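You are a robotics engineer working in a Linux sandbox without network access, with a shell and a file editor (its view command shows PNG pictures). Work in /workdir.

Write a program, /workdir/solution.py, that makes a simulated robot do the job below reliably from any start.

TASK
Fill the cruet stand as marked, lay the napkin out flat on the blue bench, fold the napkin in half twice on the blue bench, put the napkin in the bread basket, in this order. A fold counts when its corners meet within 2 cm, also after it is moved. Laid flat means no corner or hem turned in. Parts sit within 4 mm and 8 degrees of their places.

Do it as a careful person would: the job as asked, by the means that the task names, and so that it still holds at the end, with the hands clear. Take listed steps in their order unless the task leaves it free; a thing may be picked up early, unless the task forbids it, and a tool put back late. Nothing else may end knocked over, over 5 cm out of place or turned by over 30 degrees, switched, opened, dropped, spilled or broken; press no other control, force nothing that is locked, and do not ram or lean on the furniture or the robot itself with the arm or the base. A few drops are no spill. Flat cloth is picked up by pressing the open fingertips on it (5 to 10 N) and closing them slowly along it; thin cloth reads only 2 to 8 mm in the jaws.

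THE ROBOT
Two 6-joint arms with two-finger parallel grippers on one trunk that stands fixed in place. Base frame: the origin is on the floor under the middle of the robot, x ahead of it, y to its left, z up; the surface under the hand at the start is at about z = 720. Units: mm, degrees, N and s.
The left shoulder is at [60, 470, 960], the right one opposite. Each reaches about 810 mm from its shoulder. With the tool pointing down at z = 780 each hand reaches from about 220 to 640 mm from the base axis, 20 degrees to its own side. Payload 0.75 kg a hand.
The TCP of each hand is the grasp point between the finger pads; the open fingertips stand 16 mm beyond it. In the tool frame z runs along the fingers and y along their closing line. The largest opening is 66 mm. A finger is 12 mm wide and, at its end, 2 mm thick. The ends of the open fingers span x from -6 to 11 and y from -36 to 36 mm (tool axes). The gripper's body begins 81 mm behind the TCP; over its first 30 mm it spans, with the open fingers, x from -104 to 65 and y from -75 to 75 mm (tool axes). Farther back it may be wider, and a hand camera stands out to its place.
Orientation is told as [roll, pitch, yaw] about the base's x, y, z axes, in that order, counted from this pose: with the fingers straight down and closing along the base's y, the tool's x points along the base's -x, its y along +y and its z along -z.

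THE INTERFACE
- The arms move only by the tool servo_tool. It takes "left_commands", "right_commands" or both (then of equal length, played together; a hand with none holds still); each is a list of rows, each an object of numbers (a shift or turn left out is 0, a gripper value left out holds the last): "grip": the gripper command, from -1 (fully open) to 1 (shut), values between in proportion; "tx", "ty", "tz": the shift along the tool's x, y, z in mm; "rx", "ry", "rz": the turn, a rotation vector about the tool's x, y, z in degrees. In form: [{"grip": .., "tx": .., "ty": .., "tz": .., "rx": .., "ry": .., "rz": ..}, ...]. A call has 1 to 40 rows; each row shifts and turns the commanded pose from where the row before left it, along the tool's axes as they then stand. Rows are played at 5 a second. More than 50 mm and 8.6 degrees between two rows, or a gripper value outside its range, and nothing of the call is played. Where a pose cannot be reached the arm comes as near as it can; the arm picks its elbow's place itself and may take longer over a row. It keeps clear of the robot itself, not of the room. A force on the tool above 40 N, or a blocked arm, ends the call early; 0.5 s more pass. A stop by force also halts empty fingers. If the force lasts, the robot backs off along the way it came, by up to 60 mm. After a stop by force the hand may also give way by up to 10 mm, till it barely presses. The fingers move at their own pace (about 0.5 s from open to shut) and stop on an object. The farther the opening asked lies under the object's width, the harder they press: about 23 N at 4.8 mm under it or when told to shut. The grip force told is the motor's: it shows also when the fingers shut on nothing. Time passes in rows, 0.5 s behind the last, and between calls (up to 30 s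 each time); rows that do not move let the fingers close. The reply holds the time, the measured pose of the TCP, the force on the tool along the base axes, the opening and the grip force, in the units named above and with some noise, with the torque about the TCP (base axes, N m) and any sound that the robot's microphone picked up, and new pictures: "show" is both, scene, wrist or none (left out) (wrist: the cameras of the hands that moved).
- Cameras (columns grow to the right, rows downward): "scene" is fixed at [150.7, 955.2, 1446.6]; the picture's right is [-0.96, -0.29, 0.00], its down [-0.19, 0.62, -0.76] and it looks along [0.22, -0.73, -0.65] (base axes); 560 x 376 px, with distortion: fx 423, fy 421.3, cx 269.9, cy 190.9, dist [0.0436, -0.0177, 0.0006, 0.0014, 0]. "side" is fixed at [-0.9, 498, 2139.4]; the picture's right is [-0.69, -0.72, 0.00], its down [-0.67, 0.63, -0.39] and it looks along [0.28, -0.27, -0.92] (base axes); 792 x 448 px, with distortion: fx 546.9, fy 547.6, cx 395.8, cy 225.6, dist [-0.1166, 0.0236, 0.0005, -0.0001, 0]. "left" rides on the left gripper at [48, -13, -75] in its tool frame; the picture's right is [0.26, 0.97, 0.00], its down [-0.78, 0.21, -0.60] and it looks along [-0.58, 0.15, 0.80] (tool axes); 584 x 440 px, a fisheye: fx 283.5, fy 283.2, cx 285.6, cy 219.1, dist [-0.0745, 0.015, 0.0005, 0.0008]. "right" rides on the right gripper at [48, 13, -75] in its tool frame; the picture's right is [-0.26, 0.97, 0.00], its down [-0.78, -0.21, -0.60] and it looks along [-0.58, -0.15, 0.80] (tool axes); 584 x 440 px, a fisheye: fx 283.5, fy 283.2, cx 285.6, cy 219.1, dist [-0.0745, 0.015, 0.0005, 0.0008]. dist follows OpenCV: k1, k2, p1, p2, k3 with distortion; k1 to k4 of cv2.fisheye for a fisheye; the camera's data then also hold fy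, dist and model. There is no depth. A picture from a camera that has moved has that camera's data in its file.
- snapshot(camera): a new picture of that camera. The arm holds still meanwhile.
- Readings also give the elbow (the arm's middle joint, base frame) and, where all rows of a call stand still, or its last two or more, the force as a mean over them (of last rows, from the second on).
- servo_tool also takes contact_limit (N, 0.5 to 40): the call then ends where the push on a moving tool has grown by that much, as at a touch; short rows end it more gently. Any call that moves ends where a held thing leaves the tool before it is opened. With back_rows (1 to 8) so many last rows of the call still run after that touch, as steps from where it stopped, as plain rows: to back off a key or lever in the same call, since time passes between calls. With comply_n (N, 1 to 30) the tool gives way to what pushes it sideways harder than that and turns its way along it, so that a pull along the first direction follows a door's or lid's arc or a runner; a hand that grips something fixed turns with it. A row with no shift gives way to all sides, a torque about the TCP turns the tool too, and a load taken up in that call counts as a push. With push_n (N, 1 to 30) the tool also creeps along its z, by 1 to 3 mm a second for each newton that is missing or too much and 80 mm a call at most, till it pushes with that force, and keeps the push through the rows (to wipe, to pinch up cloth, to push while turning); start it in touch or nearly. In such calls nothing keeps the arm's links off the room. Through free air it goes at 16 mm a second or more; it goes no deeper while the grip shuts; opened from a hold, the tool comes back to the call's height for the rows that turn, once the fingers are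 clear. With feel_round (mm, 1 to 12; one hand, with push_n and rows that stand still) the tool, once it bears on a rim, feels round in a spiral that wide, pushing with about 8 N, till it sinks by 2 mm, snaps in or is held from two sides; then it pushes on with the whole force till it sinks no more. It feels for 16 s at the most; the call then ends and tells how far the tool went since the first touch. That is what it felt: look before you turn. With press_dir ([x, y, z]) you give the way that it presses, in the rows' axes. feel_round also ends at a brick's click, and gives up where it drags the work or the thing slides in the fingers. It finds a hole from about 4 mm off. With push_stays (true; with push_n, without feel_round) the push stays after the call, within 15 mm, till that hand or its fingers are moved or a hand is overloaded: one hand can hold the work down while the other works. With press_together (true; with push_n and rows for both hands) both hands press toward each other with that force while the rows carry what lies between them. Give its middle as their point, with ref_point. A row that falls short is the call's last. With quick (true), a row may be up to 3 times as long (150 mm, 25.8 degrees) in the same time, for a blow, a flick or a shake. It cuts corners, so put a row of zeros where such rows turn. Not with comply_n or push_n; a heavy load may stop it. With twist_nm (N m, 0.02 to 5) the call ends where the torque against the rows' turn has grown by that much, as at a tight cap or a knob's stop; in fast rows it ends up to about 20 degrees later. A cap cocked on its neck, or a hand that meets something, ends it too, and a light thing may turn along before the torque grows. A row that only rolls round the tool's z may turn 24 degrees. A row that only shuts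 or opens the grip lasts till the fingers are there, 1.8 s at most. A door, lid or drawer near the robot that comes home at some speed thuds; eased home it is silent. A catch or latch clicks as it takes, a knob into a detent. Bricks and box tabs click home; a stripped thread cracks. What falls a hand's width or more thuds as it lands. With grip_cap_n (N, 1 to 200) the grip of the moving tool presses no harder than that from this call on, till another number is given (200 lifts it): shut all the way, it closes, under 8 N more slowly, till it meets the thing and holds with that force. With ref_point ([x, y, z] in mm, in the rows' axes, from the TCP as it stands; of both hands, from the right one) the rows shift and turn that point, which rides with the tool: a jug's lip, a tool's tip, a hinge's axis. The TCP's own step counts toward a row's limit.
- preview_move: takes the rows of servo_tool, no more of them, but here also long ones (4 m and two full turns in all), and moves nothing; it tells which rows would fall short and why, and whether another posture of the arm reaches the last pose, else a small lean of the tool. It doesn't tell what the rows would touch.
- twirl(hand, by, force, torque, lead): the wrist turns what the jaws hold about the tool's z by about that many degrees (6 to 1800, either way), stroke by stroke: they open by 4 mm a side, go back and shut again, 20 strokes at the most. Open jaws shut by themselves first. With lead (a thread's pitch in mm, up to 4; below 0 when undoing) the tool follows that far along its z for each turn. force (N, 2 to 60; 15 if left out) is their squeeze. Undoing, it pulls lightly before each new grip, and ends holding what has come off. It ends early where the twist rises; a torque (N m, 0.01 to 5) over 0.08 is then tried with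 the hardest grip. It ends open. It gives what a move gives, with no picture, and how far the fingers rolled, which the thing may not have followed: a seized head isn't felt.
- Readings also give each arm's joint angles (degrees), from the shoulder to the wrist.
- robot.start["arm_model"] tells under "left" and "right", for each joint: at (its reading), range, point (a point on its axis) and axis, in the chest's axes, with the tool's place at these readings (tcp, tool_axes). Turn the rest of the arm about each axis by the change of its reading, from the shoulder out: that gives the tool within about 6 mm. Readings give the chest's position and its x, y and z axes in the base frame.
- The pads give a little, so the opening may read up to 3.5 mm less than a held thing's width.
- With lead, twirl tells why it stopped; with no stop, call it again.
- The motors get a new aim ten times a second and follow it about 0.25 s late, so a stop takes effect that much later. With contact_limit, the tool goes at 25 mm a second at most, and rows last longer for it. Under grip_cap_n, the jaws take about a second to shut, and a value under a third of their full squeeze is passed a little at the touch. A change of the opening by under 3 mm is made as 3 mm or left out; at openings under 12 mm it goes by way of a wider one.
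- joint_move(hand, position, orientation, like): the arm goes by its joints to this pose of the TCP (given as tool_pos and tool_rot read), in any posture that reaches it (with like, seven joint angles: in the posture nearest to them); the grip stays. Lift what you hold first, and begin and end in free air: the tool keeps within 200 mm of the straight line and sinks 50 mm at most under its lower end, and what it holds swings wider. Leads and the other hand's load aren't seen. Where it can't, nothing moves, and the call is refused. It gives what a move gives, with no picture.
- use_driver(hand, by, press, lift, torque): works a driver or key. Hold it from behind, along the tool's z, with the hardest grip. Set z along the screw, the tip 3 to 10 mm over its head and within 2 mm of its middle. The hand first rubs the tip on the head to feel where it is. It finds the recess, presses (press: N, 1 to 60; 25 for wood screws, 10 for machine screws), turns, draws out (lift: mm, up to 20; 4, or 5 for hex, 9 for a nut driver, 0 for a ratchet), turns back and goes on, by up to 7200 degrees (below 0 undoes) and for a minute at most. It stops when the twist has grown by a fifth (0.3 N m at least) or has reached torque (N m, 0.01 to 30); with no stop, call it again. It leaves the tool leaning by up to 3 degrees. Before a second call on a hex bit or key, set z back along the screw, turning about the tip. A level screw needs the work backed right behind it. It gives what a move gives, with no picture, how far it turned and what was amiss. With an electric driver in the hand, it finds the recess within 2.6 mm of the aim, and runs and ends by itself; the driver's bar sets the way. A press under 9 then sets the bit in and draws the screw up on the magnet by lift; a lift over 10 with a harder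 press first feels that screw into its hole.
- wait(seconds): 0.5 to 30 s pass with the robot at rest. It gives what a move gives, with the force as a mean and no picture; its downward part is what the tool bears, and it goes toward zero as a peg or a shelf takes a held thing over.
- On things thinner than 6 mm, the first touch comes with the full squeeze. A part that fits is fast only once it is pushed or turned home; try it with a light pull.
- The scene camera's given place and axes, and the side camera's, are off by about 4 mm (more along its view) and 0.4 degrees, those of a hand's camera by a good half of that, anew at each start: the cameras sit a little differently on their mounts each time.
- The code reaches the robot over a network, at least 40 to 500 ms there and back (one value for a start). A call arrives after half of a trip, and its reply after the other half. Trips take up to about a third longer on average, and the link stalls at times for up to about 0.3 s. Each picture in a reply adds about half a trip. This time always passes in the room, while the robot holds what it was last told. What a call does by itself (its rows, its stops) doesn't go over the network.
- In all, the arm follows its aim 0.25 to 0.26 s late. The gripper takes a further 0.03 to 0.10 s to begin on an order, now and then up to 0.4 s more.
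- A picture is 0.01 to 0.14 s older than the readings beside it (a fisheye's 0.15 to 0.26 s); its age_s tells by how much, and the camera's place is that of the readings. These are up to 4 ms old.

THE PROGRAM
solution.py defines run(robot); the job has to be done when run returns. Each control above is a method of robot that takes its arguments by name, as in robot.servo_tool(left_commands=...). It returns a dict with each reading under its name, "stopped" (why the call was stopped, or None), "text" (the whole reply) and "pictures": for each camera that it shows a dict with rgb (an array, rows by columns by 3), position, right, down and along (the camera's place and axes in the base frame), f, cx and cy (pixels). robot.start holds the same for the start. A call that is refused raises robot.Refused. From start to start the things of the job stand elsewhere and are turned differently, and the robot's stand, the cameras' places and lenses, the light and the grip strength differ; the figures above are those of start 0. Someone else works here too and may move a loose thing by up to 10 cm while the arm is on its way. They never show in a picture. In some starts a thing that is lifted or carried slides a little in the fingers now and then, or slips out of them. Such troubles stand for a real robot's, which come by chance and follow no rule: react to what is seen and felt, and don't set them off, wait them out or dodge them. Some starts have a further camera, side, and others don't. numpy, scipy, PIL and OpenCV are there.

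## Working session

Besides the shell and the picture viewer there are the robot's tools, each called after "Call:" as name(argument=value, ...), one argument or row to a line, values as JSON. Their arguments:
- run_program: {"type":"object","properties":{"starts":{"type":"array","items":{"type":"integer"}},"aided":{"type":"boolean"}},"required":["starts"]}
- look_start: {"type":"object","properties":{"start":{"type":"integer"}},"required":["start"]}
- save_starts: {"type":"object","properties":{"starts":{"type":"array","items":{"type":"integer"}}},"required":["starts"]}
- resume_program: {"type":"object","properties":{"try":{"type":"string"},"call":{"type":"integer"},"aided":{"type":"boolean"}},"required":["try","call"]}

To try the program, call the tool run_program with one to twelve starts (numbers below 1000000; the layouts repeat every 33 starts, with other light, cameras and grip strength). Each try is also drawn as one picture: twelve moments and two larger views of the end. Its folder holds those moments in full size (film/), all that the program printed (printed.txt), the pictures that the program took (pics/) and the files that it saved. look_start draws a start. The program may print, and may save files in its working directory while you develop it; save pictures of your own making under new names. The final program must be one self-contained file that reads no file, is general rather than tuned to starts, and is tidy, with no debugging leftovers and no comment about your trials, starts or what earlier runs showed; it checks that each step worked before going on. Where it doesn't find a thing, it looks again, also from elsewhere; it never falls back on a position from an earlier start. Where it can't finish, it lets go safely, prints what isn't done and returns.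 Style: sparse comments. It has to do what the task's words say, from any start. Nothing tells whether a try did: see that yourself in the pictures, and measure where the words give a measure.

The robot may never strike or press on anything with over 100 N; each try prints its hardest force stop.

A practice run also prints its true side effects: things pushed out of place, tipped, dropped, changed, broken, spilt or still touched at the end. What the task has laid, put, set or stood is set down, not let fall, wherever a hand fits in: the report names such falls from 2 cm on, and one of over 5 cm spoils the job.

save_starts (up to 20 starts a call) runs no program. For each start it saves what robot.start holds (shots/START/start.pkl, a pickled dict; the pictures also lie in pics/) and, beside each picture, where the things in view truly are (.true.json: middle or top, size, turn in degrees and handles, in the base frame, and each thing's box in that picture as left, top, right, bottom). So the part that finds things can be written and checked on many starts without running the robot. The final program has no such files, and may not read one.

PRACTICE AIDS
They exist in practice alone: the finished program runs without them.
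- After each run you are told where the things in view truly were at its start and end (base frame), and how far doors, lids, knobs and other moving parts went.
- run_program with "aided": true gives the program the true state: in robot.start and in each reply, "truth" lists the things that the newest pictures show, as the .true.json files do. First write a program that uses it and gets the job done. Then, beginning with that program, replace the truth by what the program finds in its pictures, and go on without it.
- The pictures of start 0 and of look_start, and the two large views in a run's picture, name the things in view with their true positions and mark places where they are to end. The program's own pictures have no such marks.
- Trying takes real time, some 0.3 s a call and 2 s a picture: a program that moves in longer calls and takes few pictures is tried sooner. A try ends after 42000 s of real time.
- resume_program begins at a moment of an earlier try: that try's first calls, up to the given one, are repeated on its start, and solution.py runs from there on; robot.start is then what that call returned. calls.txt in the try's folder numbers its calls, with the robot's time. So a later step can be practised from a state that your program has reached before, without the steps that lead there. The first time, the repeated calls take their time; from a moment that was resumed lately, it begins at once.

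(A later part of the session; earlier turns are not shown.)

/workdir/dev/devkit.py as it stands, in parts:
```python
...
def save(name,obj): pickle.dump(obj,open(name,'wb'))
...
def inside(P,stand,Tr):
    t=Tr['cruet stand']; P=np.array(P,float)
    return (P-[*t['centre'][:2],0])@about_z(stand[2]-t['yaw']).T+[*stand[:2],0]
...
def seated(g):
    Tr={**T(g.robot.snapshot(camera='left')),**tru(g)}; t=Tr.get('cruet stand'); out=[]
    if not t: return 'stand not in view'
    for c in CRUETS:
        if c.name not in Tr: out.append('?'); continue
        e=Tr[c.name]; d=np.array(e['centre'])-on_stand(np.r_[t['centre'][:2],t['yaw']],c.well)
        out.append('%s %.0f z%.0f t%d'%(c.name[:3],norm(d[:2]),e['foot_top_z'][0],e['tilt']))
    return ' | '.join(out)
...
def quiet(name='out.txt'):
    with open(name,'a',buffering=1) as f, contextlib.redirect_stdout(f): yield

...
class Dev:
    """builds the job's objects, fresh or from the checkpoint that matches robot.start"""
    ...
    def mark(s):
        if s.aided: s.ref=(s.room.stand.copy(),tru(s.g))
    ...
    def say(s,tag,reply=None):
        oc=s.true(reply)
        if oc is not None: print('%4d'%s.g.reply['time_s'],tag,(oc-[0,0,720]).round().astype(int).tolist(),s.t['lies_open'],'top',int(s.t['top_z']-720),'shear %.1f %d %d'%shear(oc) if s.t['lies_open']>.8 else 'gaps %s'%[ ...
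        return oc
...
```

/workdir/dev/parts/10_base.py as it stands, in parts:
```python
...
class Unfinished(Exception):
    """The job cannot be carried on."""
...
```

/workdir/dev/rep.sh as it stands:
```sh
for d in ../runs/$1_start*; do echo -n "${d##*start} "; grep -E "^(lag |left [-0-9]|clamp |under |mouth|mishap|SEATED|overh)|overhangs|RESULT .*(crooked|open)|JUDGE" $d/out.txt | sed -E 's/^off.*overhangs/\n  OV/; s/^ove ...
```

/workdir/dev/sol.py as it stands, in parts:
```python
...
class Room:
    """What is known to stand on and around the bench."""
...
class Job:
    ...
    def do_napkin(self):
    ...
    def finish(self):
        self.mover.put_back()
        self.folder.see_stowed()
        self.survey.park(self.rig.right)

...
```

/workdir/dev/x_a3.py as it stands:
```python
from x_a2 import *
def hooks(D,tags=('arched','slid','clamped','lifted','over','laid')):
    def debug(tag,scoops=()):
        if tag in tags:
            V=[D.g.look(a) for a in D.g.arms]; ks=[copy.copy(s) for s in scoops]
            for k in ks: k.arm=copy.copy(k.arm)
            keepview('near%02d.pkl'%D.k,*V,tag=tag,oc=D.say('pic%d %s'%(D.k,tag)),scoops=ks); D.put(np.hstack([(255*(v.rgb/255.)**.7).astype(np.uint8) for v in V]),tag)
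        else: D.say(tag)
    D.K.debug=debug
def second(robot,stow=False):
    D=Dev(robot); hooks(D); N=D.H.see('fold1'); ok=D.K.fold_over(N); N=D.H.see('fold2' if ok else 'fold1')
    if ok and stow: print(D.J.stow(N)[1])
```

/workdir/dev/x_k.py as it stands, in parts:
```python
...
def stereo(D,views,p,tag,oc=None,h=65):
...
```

```bash
cd /workdir/dev; cat > x_u.py <<'EOF'
from x_a3 import *
from x_k import stereo
import traceback, sol
Room.doubtful={}
def run(robot,END=2600):
    D=Dev(robot); g,J=D.g,D.J; dbg=D.H.debug; st={}; D.K.debug=lambda tag,s=():D.say(tag)
    def debug(tag,N=None,marks=()):
        if tag=='args': return save('args%02d.pkl'%D.k,marks)
        if tag=='near':
            print('pic%d near'%D.k); return stereo(D,*marks,st['tag'],st.get('oc'))
        if N is not None and not D.aided: print('%4d pic%d %s'%(g.reply['time_s'],D.k,tag))
        dbg(tag,N,marks)
        if N is not None: st['tag']=tag; st['oc']=inside(D.t['own_corners'],*D.ref) if D.aided and D.t else None
        if tag=='look' and g.reply['time_s']>END: raise Unfinished('dev time')
    D.H.debug=debug; sol.Job=lambda robot:J; cb=J.clear_bench
    def clear_bench():
        if D.aided: print('SEATED',seated(g))
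        D.mark(); cb(); D.mark()
    J.clear_bench=clear_bench
    with quiet():
        try:
            if D.label=='start': sol.run(robot)
            else: J.do_napkin(); J.finish()
        except Exception: traceback.print_exc(file=sys.stdout)
    print(open('out.txt').readlines()[-1])
EOF
cat ../solution.py; sed -i 's/x_e2/x_u/' ../solution.py; cp -r parts parts_148
```

```text
import sys; sys.path.insert(0,'/workdir/dev')
from x_e2 import run
```

Call:
run_program(
  starts=[66,67,68,69],
)

```text
start 66: the program ran to its end; ended at 3162 s after 2666 calls; force stops 1, the hardest at 40 N; side effects: none; picture: runs/148_start66/film.png
truly, at the start (base frame, mm): cruet stand middle [321.0, 360.0, 798.0], turned -67.0 degrees; oil flask middle [431.0, 619.0, 783.0], turned -153.0 degrees; vinegar flask middle [584.0, 506.0, 783.0], turned 114.0 degrees; salt shaker middle [604.0, 321.0, 752.0], turned -137.0 degrees; pepper shaker middle [499.0, 333.0, 752.0], turned 139.0 degrees; toothpick pot middle [489.0, 463.0, 753.0], turned 77.0 degrees; napkin middle [479.0, 103.0, 743.0], its own corners [[418.0, 142.0, 724.0], [473.0, 30.0, 730.0], [584.0, 74.0, 725.0], [467.0, 248.0, 722.0]], 25% lying open; blue bench top [440.0, 110.0, 720.0], turned -90.0 degrees; bread basket top [355.0, -210.0, 726.0], turned -90.0 degrees; bread basket middle [355.0, -210.0, 735.0], turned -90.0 degrees
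truly, at the end (base frame, mm): cruet stand middle [321.0, 360.0, 798.0], turned -67.0 degrees; oil flask middle [330.0, 411.0, 791.0], turned 145.0 degrees; vinegar flask middle [362.0, 332.0, 791.0], turned -134.0 degrees; salt shaker middle [604.0, 321.0, 752.0], turned -137.0 degrees; pepper shaker middle [499.0, 333.0, 752.0], turned 139.0 degrees; toothpick pot middle [489.0, 463.0, 753.0], turned 77.0 degrees; napkin middle [479.0, 103.0, 743.0], its own corners [[418.0, 142.0, 724.0], [473.0, 30.0, 730.0], [584.0, 74.0, 725.0], [467.0, 248.0, 722.0]], 25% lying open; blue bench top [440.0, 110.0, 720.0], turned -90.0 degrees; bread basket top [355.0, -210.0, 726.0], turned -90.0 degrees
Stopped: not in the cruet stand: toothpick pot, salt shaker, pepper shaker. Not done: filling the cruet stand; making room on the bench; spreading and folding the napkin and putting it in the basket; putting the stand and the basket back.

start 67: the program ran to its end; ended at 1188 s after 857 calls; force stops 0; side effects: none; picture: runs/148_start67/film.png
truly, at the start (base frame, mm): cruet stand middle [268.0, 304.0, 798.0], turned -81.0 degrees; oil flask middle [443.0, 280.0, 783.0], turned -5.0 degrees; vinegar flask middle [529.0, 405.0, 783.0], turned 166.0 degrees; salt shaker middle [552.0, 35.0, 752.0], turned 97.0 degrees; pepper shaker middle [424.0, 163.0, 752.0], turned -55.0 degrees; toothpick pot middle [415.0, 430.0, 753.0], turned -29.0 degrees; napkin middle [404.0, -35.0, 739.0], its own corners [[337.0, -41.0, 721.0], [445.0, -125.0, 722.0], [393.0, 58.0, 746.0], [335.0, 75.0, 721.0]], 20% lying open; blue bench top [440.0, -40.0, 720.0], turned -90.0 degrees; bread basket top [355.0, -360.0, 726.0], turned -90.0 degrees; bread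 basket middle [355.0, -360.0, 735.0], turned -90.0 degrees
truly, at the end (base frame, mm): cruet stand middle [301.0, 310.0, 798.0], turned -81.0 degrees; oil flask middle [322.0, 357.0, 791.0], turned 11.0 degrees; vinegar flask middle [335.0, 271.0, 791.0], turned -103.0 degrees; salt shaker middle [256.0, 360.0, 760.0], turned 50.0 degrees; pepper shaker middle [275.0, 249.0, 760.0], turned -20.0 degrees; toothpick pot middle [265.0, 303.0, 761.0], turned 10.0 degrees; napkin middle [352.0, -356.0, 729.0], its own corners [[428.0, -297.0, 727.0], [428.0, -266.0, 730.0], [435.0, -262.0, 727.0], [430.0, -292.0, 727.0]], 28% lying open; blue bench top [440.0, -40.0, 720.0], turned -90.0 degrees; bread basket top [354.0, -358.0, 726.0], turned -90.0 degrees; bread basket middle [354.0, -358.0, 735.0], turned -90.0 degrees
The cruet stand is filled and the folded napkin is in the bread basket.

start 68: the program ran to its end; ended at 1058 s after 858 calls; force stops 0; side effects: none; picture: runs/148_start68/film.png
truly, at the start (base frame, mm): cruet stand middle [279.0, 424.0, 798.0], turned -88.0 degrees; oil flask middle [492.0, 441.0, 783.0], turned 48.0 degrees; vinegar flask middle [570.0, 541.0, 783.0], turned -44.0 degrees; salt shaker middle [412.0, 608.0, 752.0], turned -17.0 degrees; pepper shaker middle [629.0, 200.0, 752.0], turned -75.0 degrees; toothpick pot middle [655.0, 443.0, 753.0], turned -65.0 degrees; napkin middle [372.0, 159.0, 741.0], its own corners [[322.0, 189.0, 721.0], [347.0, 66.0, 722.0], [412.0, 224.0, 750.0], [400.0, 276.0, 721.0]], 19% lying open; blue bench top [440.0, 110.0, 720.0], turned -90.0 degrees; bread basket top [355.0, -210.0, 726.0], turned -90.0 degrees; bread basket middle [355.0, -210.0, 735.0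], turned -90.0 degrees
truly, at the end (base frame, mm): cruet stand middle [304.0, 426.0, 798.0], turned -88.0 degrees; oil flask middle [330.0, 471.0, 791.0], turned 22.0 degrees; vinegar flask middle [332.0, 384.0, 791.0], turned 1.0 degrees; salt shaker middle [264.0, 481.0, 760.0], turned -55.0 degrees; pepper shaker middle [270.0, 369.0, 760.0], turned -34.0 degrees; toothpick pot middle [267.0, 424.0, 761.0], turned -34.0 degrees; napkin middle [353.0, -191.0, 729.0], its own corners [[429.0, -103.0, 738.0], [428.0, -101.0, 727.0], [435.0, -129.0, 732.0], [436.0, -129.0, 730.0]], 27% lying open; blue bench top [440.0, 110.0, 720.0], turned -90.0 degrees; bread basket top [355.0, -205.0, 726.0], turned -90.0 degrees
The cruet stand is filled and the folded napkin is in the bread basket.

start 69: the program ran to its end; ended at 2633 s after 1624 calls; force stops 2, the hardest at 43 N; side effects: none; picture: runs/148_start69/film.png
truly, at the start (base frame, mm): cruet stand middle [340.0, 410.0, 798.0], turned -90.0 degrees; oil flask middle [554.0, 319.0, 783.0], turned 97.0 degrees; vinegar flask middle [636.0, 497.0, 783.0], turned 106.0 degrees; salt shaker middle [333.0, 539.0, 752.0], turned 123.0 degrees; pepper shaker middle [519.0, 398.0, 752.0], turned -166.0 degrees; toothpick pot middle [446.0, 280.0, 753.0], turned 131.0 degrees; napkin middle [428.0, 91.0, 740.0], its own corners [[367.0, 78.0, 724.0], [414.0, -14.0, 723.0], [553.0, 151.0, 721.0], [368.0, 203.0, 721.0]], 24% lying open; blue bench top [490.0, 110.0, 720.0], turned -90.0 degrees; bread basket top [405.0, -210.0, 726.0], turned -90.0 degrees; bread basket middle [405.0, -210.0, 735.0], turned -90.0 degrees
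truly, at the end (base frame, mm): cruet stand middle [340.0, 410.0, 798.0], turned -90.0 degrees; oil flask middle [368.0, 454.0, 791.0], turned 72.0 degrees; vinegar flask middle [367.0, 368.0, 791.0], turned 156.0 degrees; salt shaker middle [303.0, 467.0, 760.0], turned 108.0 degrees; pepper shaker middle [303.0, 355.0, 760.0], turned -140.0 degrees; toothpick pot middle [303.0, 411.0, 761.0], turned -178.0 degrees; napkin middle [406.0, -219.0, 730.0], its own corners [[481.0, -153.0, 729.0], [467.0, -135.0, 740.0], [474.0, -121.0, 728.0], [481.0, -159.0, 732.0]], 27% lying open; blue bench top [490.0, 110.0, 720.0], turned -90.0 degrees; bread basket top [413.0, -210.0, 726.0], turned -90.0 degrees
The cruet stand is filled and the folded napkin is in the bread basket.
```

```bash
cd /workdir/dev; bash rep.sh 148; grep -v "^   seen" ../runs/148_start67/out.txt | tail -42 | cut -c1-260
```

```text
66 
67 
  OV [0.6 0.1] JUDGE [[0.0, 0.0], [0.0, 6.0], [2.0, 4.5], [0.1, 0.0]] 6.0
     M 52.4 3.6 u0.0 L14 -2.4 L7 -0.6 L0 3.7 L-7 7.3 u0.0 left 15.9 JUDGE [[14.7, 3.1], [14.7, 9.1], [1.9, 0.0], [3.9, 4.5]] 15.7 JUDGE [[6.0, 3.4], [6.0, 9.4], [1.9, 0.0], [3.9, 4.5]] 10.3 
68 
  OV [ 0.5 -0. ] JUDGE [[0.0, 0.0], [0.3, 4.0], [0.5, 3.0], [0.0, 0.0]] 4.0
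     M 47.1 8.2 u0.5 JUDGE [[0.0, 0.0], [1.0, 0.1], [0.5, 0.1], [0.0, 0.0]] 1.0
     M 72.2 7.9 u0.6 JUDGE [[0.0, 0.0], [0.1, 1.0], [0.5, 0.7], [0.0, 0.0]] 1.0
     M 64.4 12.7 u0.0 L14 -2.1 L7 -2.8 L0 -1.8 L-7 0.4 L-14 3.3 L-21 7.2 u0.0 left 14.2 JUDGE [[12.4, 0.0], [12.5, 1.0], [1.2, 7.5], [1.8, 8.2]] 13.5 JUDGE [[4.0, 1.3], [4.1, 2.3], [1.2, 7.5], [1.8, 8.2]] 7.3 
69 
  OV [-0.5 -0.4] JUDGE [[0.0, 0.0], [0.0, 11.3], [0.0, 8.4], [0.0, 0.0]] 11.3
     M 50.6 5.6 u0.0 L14 -1.2 L7 -1.3 L0 0.8 L-7 4.1 u0.0 left -0.3 JUDGE [[1.9, 0.0], [1.9, 11.3], [0.0, 8.6], [0.0, 17.0]] 17.1 ! corners do not meet ! napkin could not be carried
  OV [ 0. -0.1] JUDGE [[0.0, 0.0], [0.0, 5.0], [0.0, 3.8], [0.0, 0.0]] 5.0
     M 50.9 4.5 u0.0 L14 -1.4 L7 2.2 L0 4.4 u0.0 left 16.4 JUDGE [[13.8, 0.0], [13.8, 5.0], [0.0, 4.0], [0.0, 7.8]] 15.8 ! napkin could not be carried
  OV [-1.3 -0.6] JUDGE [[0.0, 0.0], [0.0, 0.0], [1.0, 9.0], [0.0, 0.0]] 9.1
     M 51.8 13.4 u0.0 L14 -1.7 L7 -1.4 L0 -1.9 L-7 -1.1 L-14 2.8 L-21 6.9 u0.0 left -5.9 JUDGE [[9.7, 0.0], [9.7, 0.0], [0.0, 4.6], [1.0, 13.6]] 16.2 JUDGE [[3.0, 10.0], [3.0, 0.0], [0.0, 4.6], [1.0, 13.6]] 13.8 
pic16 near
layers [587.7 -74.4] (np.float32(0.8567493), array([2., 0.]))
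JUDGE [[0.0, 0.0], [0.0, 6.0], [2.0, 4.5], [0.1, 0.0]] 6.0
corner [2. 4.]
mouth [10.4 -5.5  8.6] 52.44240045043475 3.691406097373487
[-0.8, 2.0, 1.7] [-0.3, 1.5, 0.9] [-0.8, 1.5, 1.0] [-0.8, 1.4, 1.4] [-0.9, 1.0, 0.5] [-0.2, 1.2, 0.6] [-1.1, 0.6, 0.9] [0.8, 0.8, 2.0] [0.8, -0.1, 1.5] clamp 2.0 [37.6 24.8  3.7]
corner [ 5.5 24.5]
under 0.0
corner [-6.  7.]
[1.0, -0.6, 1.8] [1.6, -1.2, 3.3] [2.4, -0.8, 2.6] [2.2, -0.6, 1.8] [2.9, -0.5, 1.9] [2.3, 0.1, 2.5] [2.2, 0.3, 2.0] clamp 2.0 [25.2 15.4  5.1]
lag 14 -2.470703588396317
lag 7 -0.693355973170477
lag 0 3.7482670796435245
lag -7 7.302093115672925
under 0.0
left 15.905084739748865
corner [ 4.  -5.5]
corner [14.  7.]
tips [array([ 1.5,  1.6, -0.2]), array([-0. ,  1.8,  0.9])]
 965 pic17 fold2
OFF right 970.3 [ 602.1 -155.4  839.3    0.   -13.5   38.2] [-0.1 -0.1 19.5 -0.1 -0.2  0.3] 13 right joints allow a turn about the tool's z of: [180.0, -160.0]
pic18 near
layers [574.2 -86.4] (np.float32(0.6543681), array([14.7,  3.1]))
covered [577.9 -81.6] [574.2 -86.4]
JUDGE [[14.7, 3.1], [14.7, 9.1], [1.9, 0.0], [3.9, 4.5]] 15.7
1003 pic19 turned
OFF right 1009.5 [ 373.4 -111.1  765.6   52.     0.   -10.1] [-3.8 -6.9 -2.1 -1.1  0.2 -0.3] -13 right joints allow a turn about the tool's z of: [230.0, -110.0]
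[0.1, 0.1, 0.7] [-0.0, 1.0, 2.1] [-0.0, -0.4, -0.2] [1.5, -0.9, 0.1] [2.2, -0.3, 0.0] [2.4, -1.3, -0.1] [0.9, -0.3, 0.2] [0.8, 0.4, 0.3] [1.2, -0.4, 0.3] clamp 1.7 [85.4 22.9 16.4]
1032 pic20 turned
[1.0, 0.9, 0.0] [0.5, 2.1, 2.5] [0.9, 1.3, 0.3] [2.6, 0.9, -0.2] [0.6, 2.1, 1.2] [1.6, 0.7, 0.1] [3.0, -0.1, -0.1] [3.4, 0.0, -0.1] [3.2, 0.3, 0.1] clamp 2.0 [96.8 23.5 15.1]
1063 pic21 turned
[-1.4, 0.3, 0.6] [-1.2, 1.4, 1.7] [-1.2, 0.6, 0.1] [0.6, 0.5, 0.3] [0.8, 0.2, 0.1] [1.3, -0.3, 0.2] [1.8, -0.6, 0.2] [1.6, -0.1, 0.3] [-0.3, -0.2, 0.2] clamp 1.7 [73.6 24.6 16.6]
1093 pic22 turned
[0.5, -0.1, -0.0] [-2.2, 2.0, 0.4] [-0.2, 1.9, -0.1] [-0.1, 2.7, 1.6] [-0.8, 1.9, 0.2] [-1.3, 1.8, 0.5] [-0.1, 2.3, 0.6] [-0.9, 1.7, 1.6] [-0.8, 2.3, 1.8] clamp 3.0 [87.9 22.7 14.8]
1131 pic23 stowed
pic24 near
layers [ 469.2 -278.2] (np.float32(0.8273477), array([6. , 3.4]))
JUDGE [[6.0, 3.4], [6.0, 9.4], [1.9, 0.0], [3.9, 4.5]] 10.3
draw 11.6 [-35.4  14.3]
draw 3.0 [ -3.9 -37.7]
1184 pic25 stowed
The cruet stand is filled and the folded napkin is in the bread basket.
```

```bash
cd /workdir/dev; head -90 ../runs/148_start66/out.txt | cut -c1-200; wc -l ../runs/148_start66/out.txt
```

```text
locate oil flask 9 upright 0.00 lying 0.21 [231.5 857.8 744.5] -64
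locate toothpick pot 9 upright 0.00 lying 0.02 [490.2 408.3 736.5] 68
locate salt shaker 9 upright 0.06 lying 0.22 [200.5 617.5 736.5] -91
locate pepper shaker 9 upright 0.00 lying 0.37 [184.6 355.9 736.5] 19
locate oil flask 9 upright 0.00 lying 0.20 [235.6 847.2 744.5] -59
locate toothpick pot 9 upright 0.00 lying 0.01 [438.2 472.9 736.5] -24
locate oil flask 9 upright 0.12 lying 0.14 [216.9 850.5 744.5] -33
locate toothpick pot 9 upright 0.00 lying 0.02 [457.6 452.6 736.5] 15
locate toothpick pot 9 upright 0.00 lying 0.01 [460.4 448.7 736.5] 22
locate toothpick pot 9 upright 0.00 lying 0.01 [459.7 457.6 736.5] 11
locate toothpick pot 9 upright 0.00 lying 0.01 [459.5 448.7 736.5] 21
locate pepper shaker 2 upright 0.00 lying 0.25 [189.3 348.3 736.5] 30
locate toothpick pot 9 upright 0.00 lying 0.01 [488.4 412.2 736.5] 64
locate pepper shaker 9 upright 0.00 lying 0.44 [187.1 400.  736.5] -23
locate toothpick pot 9 upright 0.00 lying 0.02 [462.4 444.7 736.5] 27
locate toothpick pot 9 upright 0.00 lying 0.02 [455.3 462.9 736.5] 2
locate pepper shaker 2 upright 0.00 lying 0.25 [182.7 365.  736.5] 5
locate toothpick pot 9 upright 0.00 lying 0.01 [484.4 413.6 736.5] 59
locate pepper shaker 9 upright 0.00 lying 0.31 [186.4 399.9 736.5] -22
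locate toothpick pot 9 upright 0.00 lying 0.01 [460.  451.8 736.5] 20
locate pepper shaker 9 upright 0.00 lying 0.37 [185.2 351.8 736.5] 23
locate toothpick pot 9 upright 0.00 lying 0.01 [465.3 416.4 736.5] 43
plan oil flask 8.5 [444.5 618.4 782.    0.  -20.   21.1]
check oil flask [-1.7 -0.5  0. ]
hover [0.1 0.9 0. ] 0.8636363636363636
width 48.9 [-0.   0.5  0.4 -0.1 -0.1 -0.1]
held -1.5741863393810636
place 16.8 [343.1 408.9 790.4   0.  -20.  -41.8]
slide 0.0 0.77
aim 132 0.99
   well [-0.9  0.1 -0.1]
aim 111 0.92
   well [-0.9  0.2 -0.3]
off [-0.1  0.3  4.8]
down [-1.2  0.   0.1  0.   0.1 -0.3]
down [-0.2  0.2  2.  -0.1 -0.3 -0.1]
locate toothpick pot 9 upright 0.00 lying 0.01 [492.3 435.6 736.5] 45
locate toothpick pot 9 upright 0.00 lying 0.01 [460.8 457.1 736.5] 11
locate toothpick pot 9 upright 0.00 lying 0.02 [457.7 456.3 736.5] 10
plan vinegar flask 8.5 [598.3 502.  782.    0.  -20.    3.4]
check vinegar flask [10.2 -2.7  0. ]
hover [-2.6  1.4  0. ] 0.3409090909090909
width 47.4 [ 0.1  0.3  1.3 -0.1  0.2  0.4]
held -3.1838805974619397
place 9.5 [374.7 333.3 791.3   0.  -20.   76.2]
slide 0.0 0.84
aim 111 0.92
   well [-0.2 -0.2  0.8]
aim 103 0.82
   well [-0.3 -0.2  0.4]
off [ 0.7 -0.5  5.4]
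aim 100 0.79
   well [-0.2  0.   0.7]
off [-0.2  0.   5.1]
down [ 1.4  3.3  7.7 -0.5 -0.3  0.2]
aim 104 0.88
   well [0.1 0.  0.8]
off [0.1 2.2 5.1]
aim 99 0.94
   well [-0.1 -0.2  0.4]
off [-0.1 -0.2  5.3]
down [ 1.8  1.8  7.8 -0.6 -0.3 -0.1]
aim 97 0.78
   well [ 0.1 -0.3  0.5]
off [-0.5 -1.9  5.3]
aim 98 0.8
   well [-0.  -0.   0.8]
off [-0.7 -0.5  4. ]
down [ 1.6  2.9  6.3  0.1 -0.5 -0.4]
set down at -6
OFF left 701.0 [483.1 520.4 870.3   0.  -20.    7.2] [ 2.6 -0.6  9.8  0.1 -1.6 -0.2] 24 left joints allow a turn about the tool's z of: [170.0, -170.0] / stops so far: 1, the hardest at 40 N
locate toothpick pot 9 upright 0.00 lying 0.03 [465.8 461.8 736.5] 7
locate toothpick pot 9 upright 0.00 lying 0.03 [484.8 425.7 736.5] 54
locate toothpick pot 9 upright 0.00 lying 0.02 [447.3 437.9 736.5] 19
plan vinegar flask 8.5 [480.  520.  782.    0.  -30.  -23.2]
check vinegar flask [5.5 0.8 0. ]
hover [-0.3  0.5  0. ] 0.46875
width 41.4 [ 0.2  0.4 -1.4  0.5  0.  -0.9]
locate vinegar flask 9 upright 0.12 lying 0.14 [434.1 466.6 744.5] 62
locate toothpick pot 9 upright 0.00 lying 0.02 [486.7 418.  736.5] 60
locate toothpick pot 9 upright 0.00 lying 0.01 [459.5 452.4 736.5] 18
locate toothpick pot 9 upright 0.00 lying 0.04 [455.3 457.5 736.5] 9
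plan vinegar flask 8.5 [464.5 529.7 782.    0.  -30.  -21.6]
check vinegar flask [-0.5 -0.2  0. ]
hover [-2.2  0.4  0. ] 0.71875
width 49.2 [ 1.   2.1  0.7  0.4 -0.3 -0.5]
held 0.0314983148405999
place 15.9 [374.  330.8 790.8   0.  -30.   86. ]
slide 0.5 0.85
aim 112 0.98
223 ../runs/148_start66/out.txt
```

```bash
cd /workdir/dev; cat zo.py; for r in 68 69; do grep -E "pic[0-9]+ (fold|turned|stowed)|clamp|covered|JUDGE|mishap|STOP|lost" ../runs/148_start$r/out.txt | sed -E 's/^\[.*clamp/clamp/' | cut -c1-150 | tail -24; done; python3 zo.py 4 420 148_start67:17,18L,18R,19,22,23,24L,24R
```

```text
"""zo.py cols size RUN:kL,kR : crops round the fingertips"""
import sys,cv2,numpy as np
cols=int(sys.argv[1]); sz=int(sys.argv[2]); ims=[]
for a in sys.argv[3:]:
    r,ks=a.split(':')
    for k in ks.split(','):
        im=cv2.imread('/workdir/runs/%s/top%02d.png'%(r,int(k.rstrip('LRlr'))))
        if k[-1] in 'LRlr': x=584*(k[-1] in 'Rr'); im=np.ascontiguousarray(np.rot90(im[20:280,x+155:x+415],1 if k[-1] in 'Rl' else -1))
        im=cv2.resize(im,(sz,sz),interpolation=cv2.INTER_CUBIC); cv2.putText(im,k,(5,22),0,.7,(0,255,255),2); ims.append(im)
ims+=[ims[0]*0]*(-len(ims)%cols)
cv2.imwrite('/workdir/dev/o.png',np.vstack([np.hstack(ims[k:k+cols]) for k in range(0,len(ims),cols)]))
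 661 pic8 fold1
JUDGE [[0.0, 0.0], [0.3, 4.0], [0.5, 3.0], [0.0, 0.0]] 4.0
clamp 1.7 [35.2 24.4  4.7]
 728 pic11 fold1
JUDGE [[0.0, 0.0], [1.0, 0.1], [0.5, 0.1], [0.0, 0.0]] 1.0
clamp 1.7 [35.2 26.4  8. ]
 801 pic14 fold1
JUDGE [[0.0, 0.0], [0.1, 1.0], [0.5, 0.7], [0.0, 0.0]] 1.0
clamp 2.7 [37.7 23.7  4.8]
clamp 1.7 [24.8 13.3  3.1]
 914 pic17 fold2
covered [559.6 -84.8] [566.8 -89.5]
JUDGE [[12.4, 0.0], [12.5, 1.0], [1.2, 7.5], [1.8, 8.2]] 13.5
 947 pic19 turned
clamp 2.0 [82.7 25.9 16.6]
 977 pic20 turned
clamp 2.4 [95.4 23.5 14.6]
1013 pic21 stowed
JUDGE [[4.0, 1.3], [4.1, 2.3], [1.2, 7.5], [1.8, 8.2]] 7.3
1054 pic23 stowed
1461 pic36 turned
clamp 0.0 [72.7 23.9 15.8]
1495 pic37 turned
STOP right 1504.3 stopped in row 1 (right hand): the force on the tool passed its limit at 43 N (the reading [-3.  -0.9  7.6] [ 5.   4.3 14.7]
STOP right 1506.3 stopped in row 6 (right hand): the force on the tool passed its limit at 40 N (the reading [-1.3  0.6  7.3] [ 7.4  5.3 24.7]
mishap the napkin could not be carried
2260 pic60 fold1
JUDGE [[0.0, 0.0], [0.0, 0.0], [1.0, 9.0], [0.0, 0.0]] 9.1
clamp 2.0 [36.3 23.9  5.9]
clamp 1.7 [23.6 13.7  2.6]
2394 pic63 fold2
covered [575.9 -77.8] [580.5 -76.7]
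JUDGE [[9.7, 0.0], [9.7, 0.0], [0.0, 4.6], [1.0, 13.6]] 16.2
2433 pic65 turned
clamp 7.0 [88.4 21.5 12.7]
2468 pic66 turned
clamp 9.0 [98.2 20.  10.4]
2504 pic67 turned
clamp 9.0 [77.6 20.6 12.7]
2539 pic68 turned
clamp 2.6 [93.2 23.7 15.3]
2581 pic69 stowed
JUDGE [[3.0, 10.0], [3.0, 0.0], [0.0, 4.6], [1.0, 13.6]] 13.8
2628 pic71 stowedTraceback (most recent call last):
  File "/workdir/dev/zo.py", line 9, in <module>
    im=cv2.resize(im,(sz,sz),interpolation=cv2.INTER_CUBIC); cv2.putText(im,k,(5,22),0,.7,(0,255,255),2); ims.append(im)
cv2.error: OpenCV(4.12.0) /io/opencv/modules/imgproc/src/resize.cpp:4208: error: (-215:Assertion failed) !ssize.empty() in function 'resize'
```

View /workdir/dev/o.png

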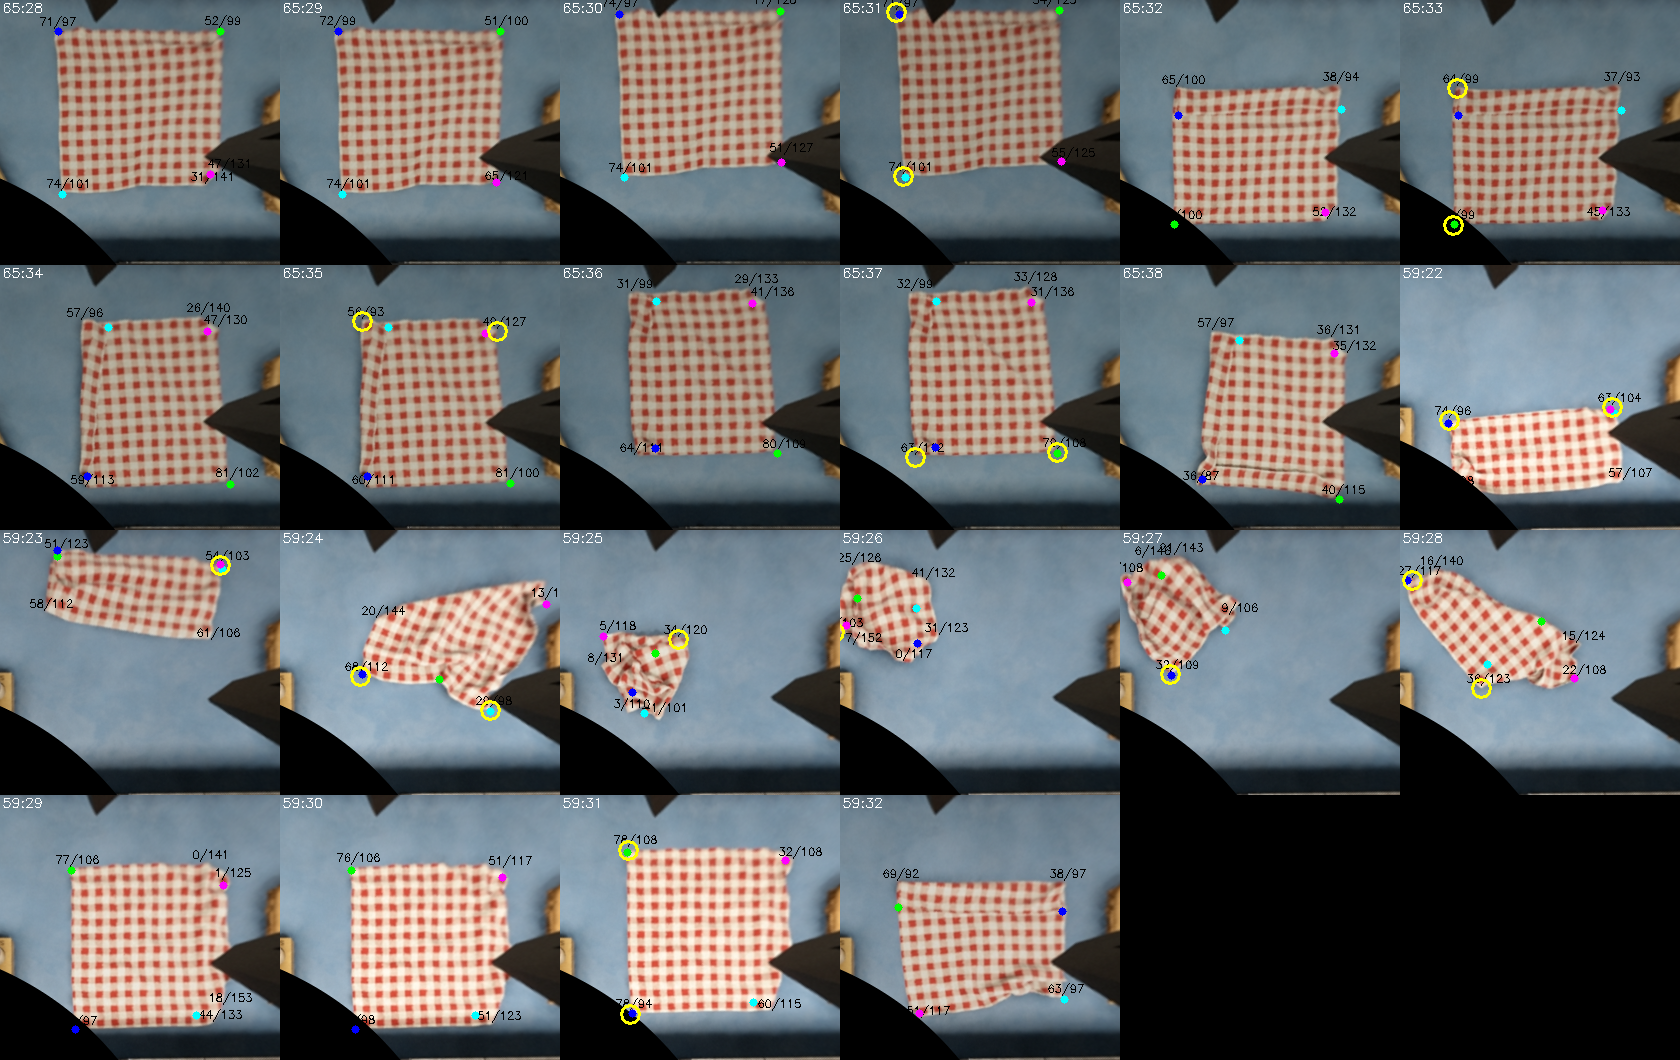

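```bash
cd /workdir/dev; python3 zo.py 6 300 148_start67:17,19,20,21,22,23 148_start68:14,17,19,20,21,23 148_start69:63,65,66,67,68,69
```

```text
(no output)
```

View /workdir/dev/o.png

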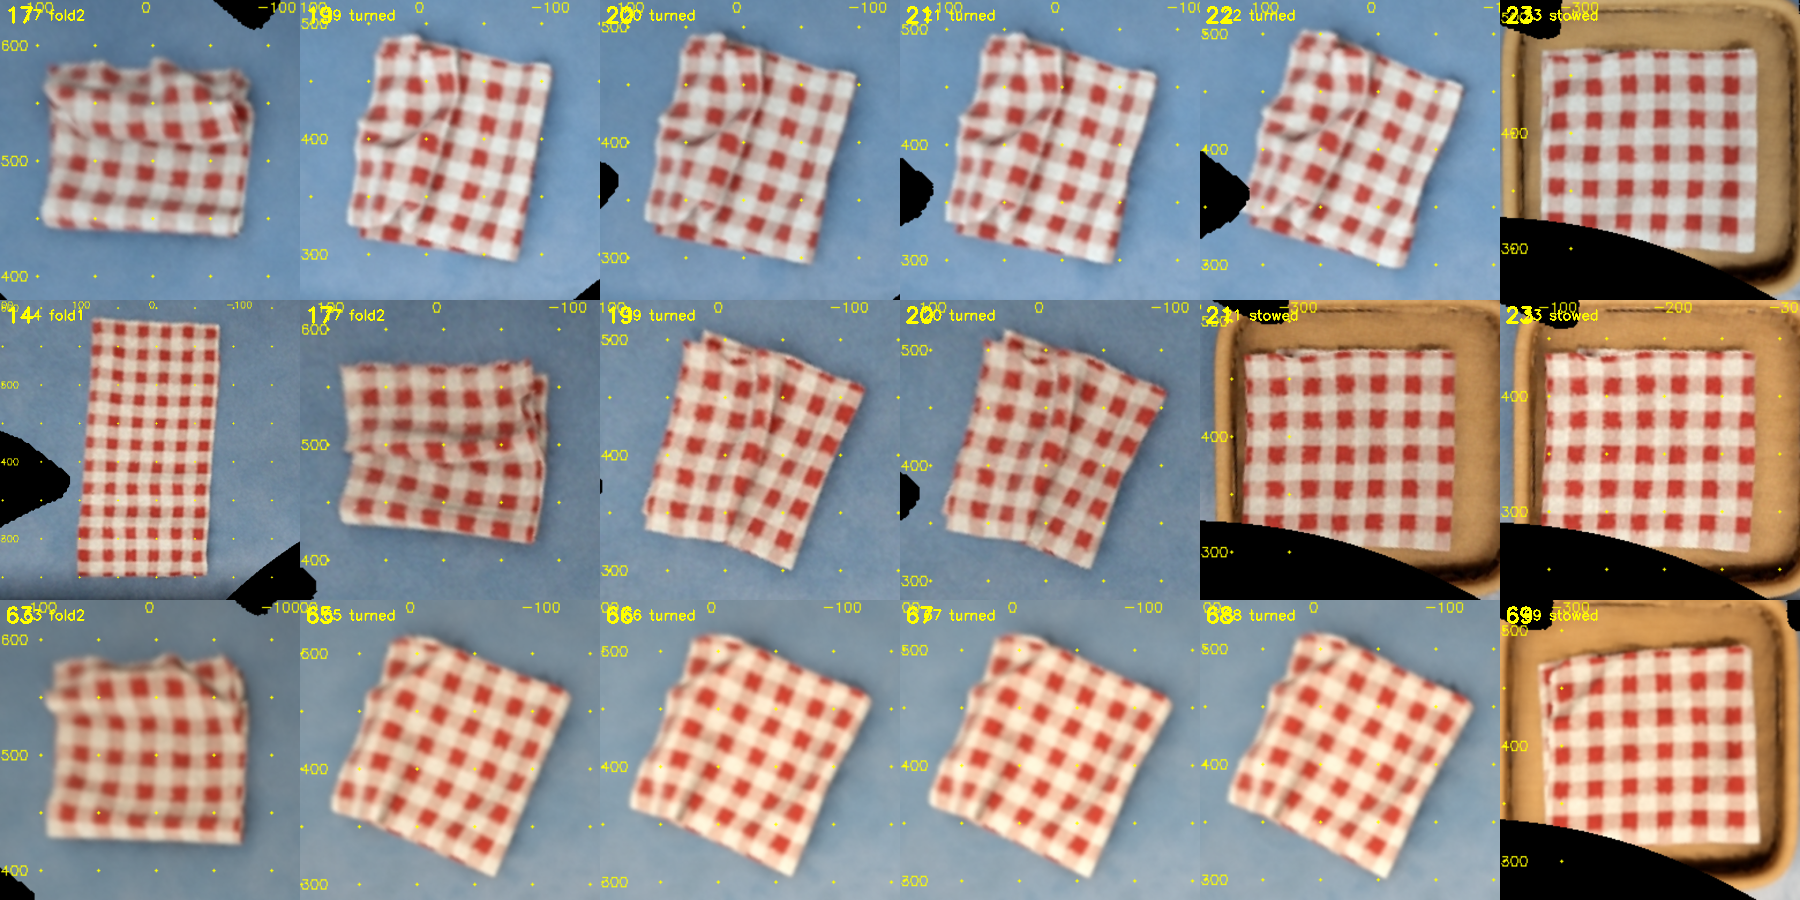

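```bash
cd /workdir/dev; grep -h -A1 -E "pic[0-9]+ fold2" ../runs/147_start*/out.txt | cut -c1-130 | grep -v "^--"; grep -h -A1 -E "pic[0-9]+ fold2" ../runs/148_start*/out.txt | grep -v "^--"; diff parts_147/75_scoop.py parts/75_scoop.py; A=""; for r in 147_start59 147_start61 147_start62 147_start63 147_start64 147_start65 148_start69; do for k in $(grep -o -E "pic[0-9]+ fold2" ../runs/$r/out.txt | sed 's/pic//; s/ .*//'); do A="$A $r:$k"; done; done; python3 zo.py 5 300 $A
```

```text
 750 pic17 fold2 [[586, -61, 1], [575, -68, 3], [576, -70, 1], [567, -78, 5]] 0.24 top 30 gaps [13, 13, 2, 25, 12, 12]
   seen 0.243 [162. 170. 151. 171.]  [ 5. 16.  9.  2.] [11.  5.] [13, 31, 24, 14] 
1256 pic30 fold2 [[582, -77, 8], [568, -81, 6], [577, -73, 6], [570, -67, 8]] 0.25 top 32 gaps [14, 6, 12, 15, 14, 9]
   seen 0.240 [164. 165. 149. 171.]  [6. 8. 0. 0.] [5. 4.] [20, 27, 9, 12] 
1567 pic30 fold2 [[576, -74, 1], [580, -60, 8], [585, -72, 4], [575, -74, 2]] 0.24 top 24 gaps [16, 9, 13, 1, 16, 10]
   seen 0.246 [157. 172. 157. 171.]  [4. 5. 5. 1.] [5. 4.] [14, 16, 19, 15] 
1332 pic33 fold2 [[566, -71, 21], [573, -77, 7], [570, -81, 3], [565, -66, 1]] 0.25 top 27 gaps [17, 21, 6, 20, 15, 16]
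   seen 0.248 [164. 167. 159. 168.]  [3. 7. 5. 1.] [4. 3.] [15, 21, 24, 14] 
 759 pic26 fold2 [[590, -78, 4], [577, -73, 5], [575, -79, 1], [573, -82, 2]] 0.25 top 26 gaps [13, 15, 7, 17, 10, 3]
   seen 0.249 [171. 165. 152. 172.]  [4. 5. 1. 1.] [3. 6.] [14, 13, 16, 13] 
1164 pic49 fold2 [[575, -73, 20], [570, -80, 7], [565, -82, 4], [571, -80, 1]] 0.24 top 29 gaps [15, 20, 6, 20, 6, 6]
   seen 0.245 [169. 165. 155. 167.]  [ 5. 13.  2.  2.] [10.  4.] [13, 28, 15, 14] 
 723 pic16 fold2 [[585, -66, 17], [588, -72, 2], [584, -77, 2], [585, -79, 1]] 0.24 top 19 gaps [16, 18, 6, 20, 7, 2]
   seen 0.244 [163. 170. 151. 172.]  [ 5. 10.  1.  6.] [6. 4.] [14, 26, 17, 17] 
 965 pic17 fold2
   seen 0.227 [144. 177. 144. 169.]  [5. 9. 4. 2.] [5. 8.] [18, 22, 13, 14] 
 914 pic17 fold2
   seen 0.226 [156. 177. 133. 166.]  [ 5. 10.  3.  2.] [7. 4.] [14, 26, 17, 10] 
 818 pic13 fold2
   seen 0.253 [164. 169. 159. 174.]  [4. 7. 6. 3.] [5. 3.] [14, 21, 21, 13] 
1353 pic32 fold2
   seen 0.243 [162. 171. 149. 170.]  [ 4. 11.  1.  1.] [9. 3.] [19, 31, 16, 13] 
2394 pic63 fold2
   seen 0.238 [159. 169. 150. 169.]  [ 2. 12.  4.  1.] [9. 5.] [12, 33, 19, 14] 
49c49,50
<         return sloped(self.arm, self.point(self.grasp + ahead, inside, height), heading(self.inward), slope, flip, width)
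---
>         tip = self.point(self.grasp + ahead, inside, height)
>         return sloped(self.arm, tip, heading(self.inward), slope, flip, width)
251c252
<             end.grasp, end.deep = start.grasp + 3, start.deep - 3
---
>             end.grasp, end.deep = start.grasp + 4, start.deep - 7
288c289
<         if self.clamp(crease, 16) < thickness:
---
>         if not thickness < self.clamp(crease, 16) < 5:
```

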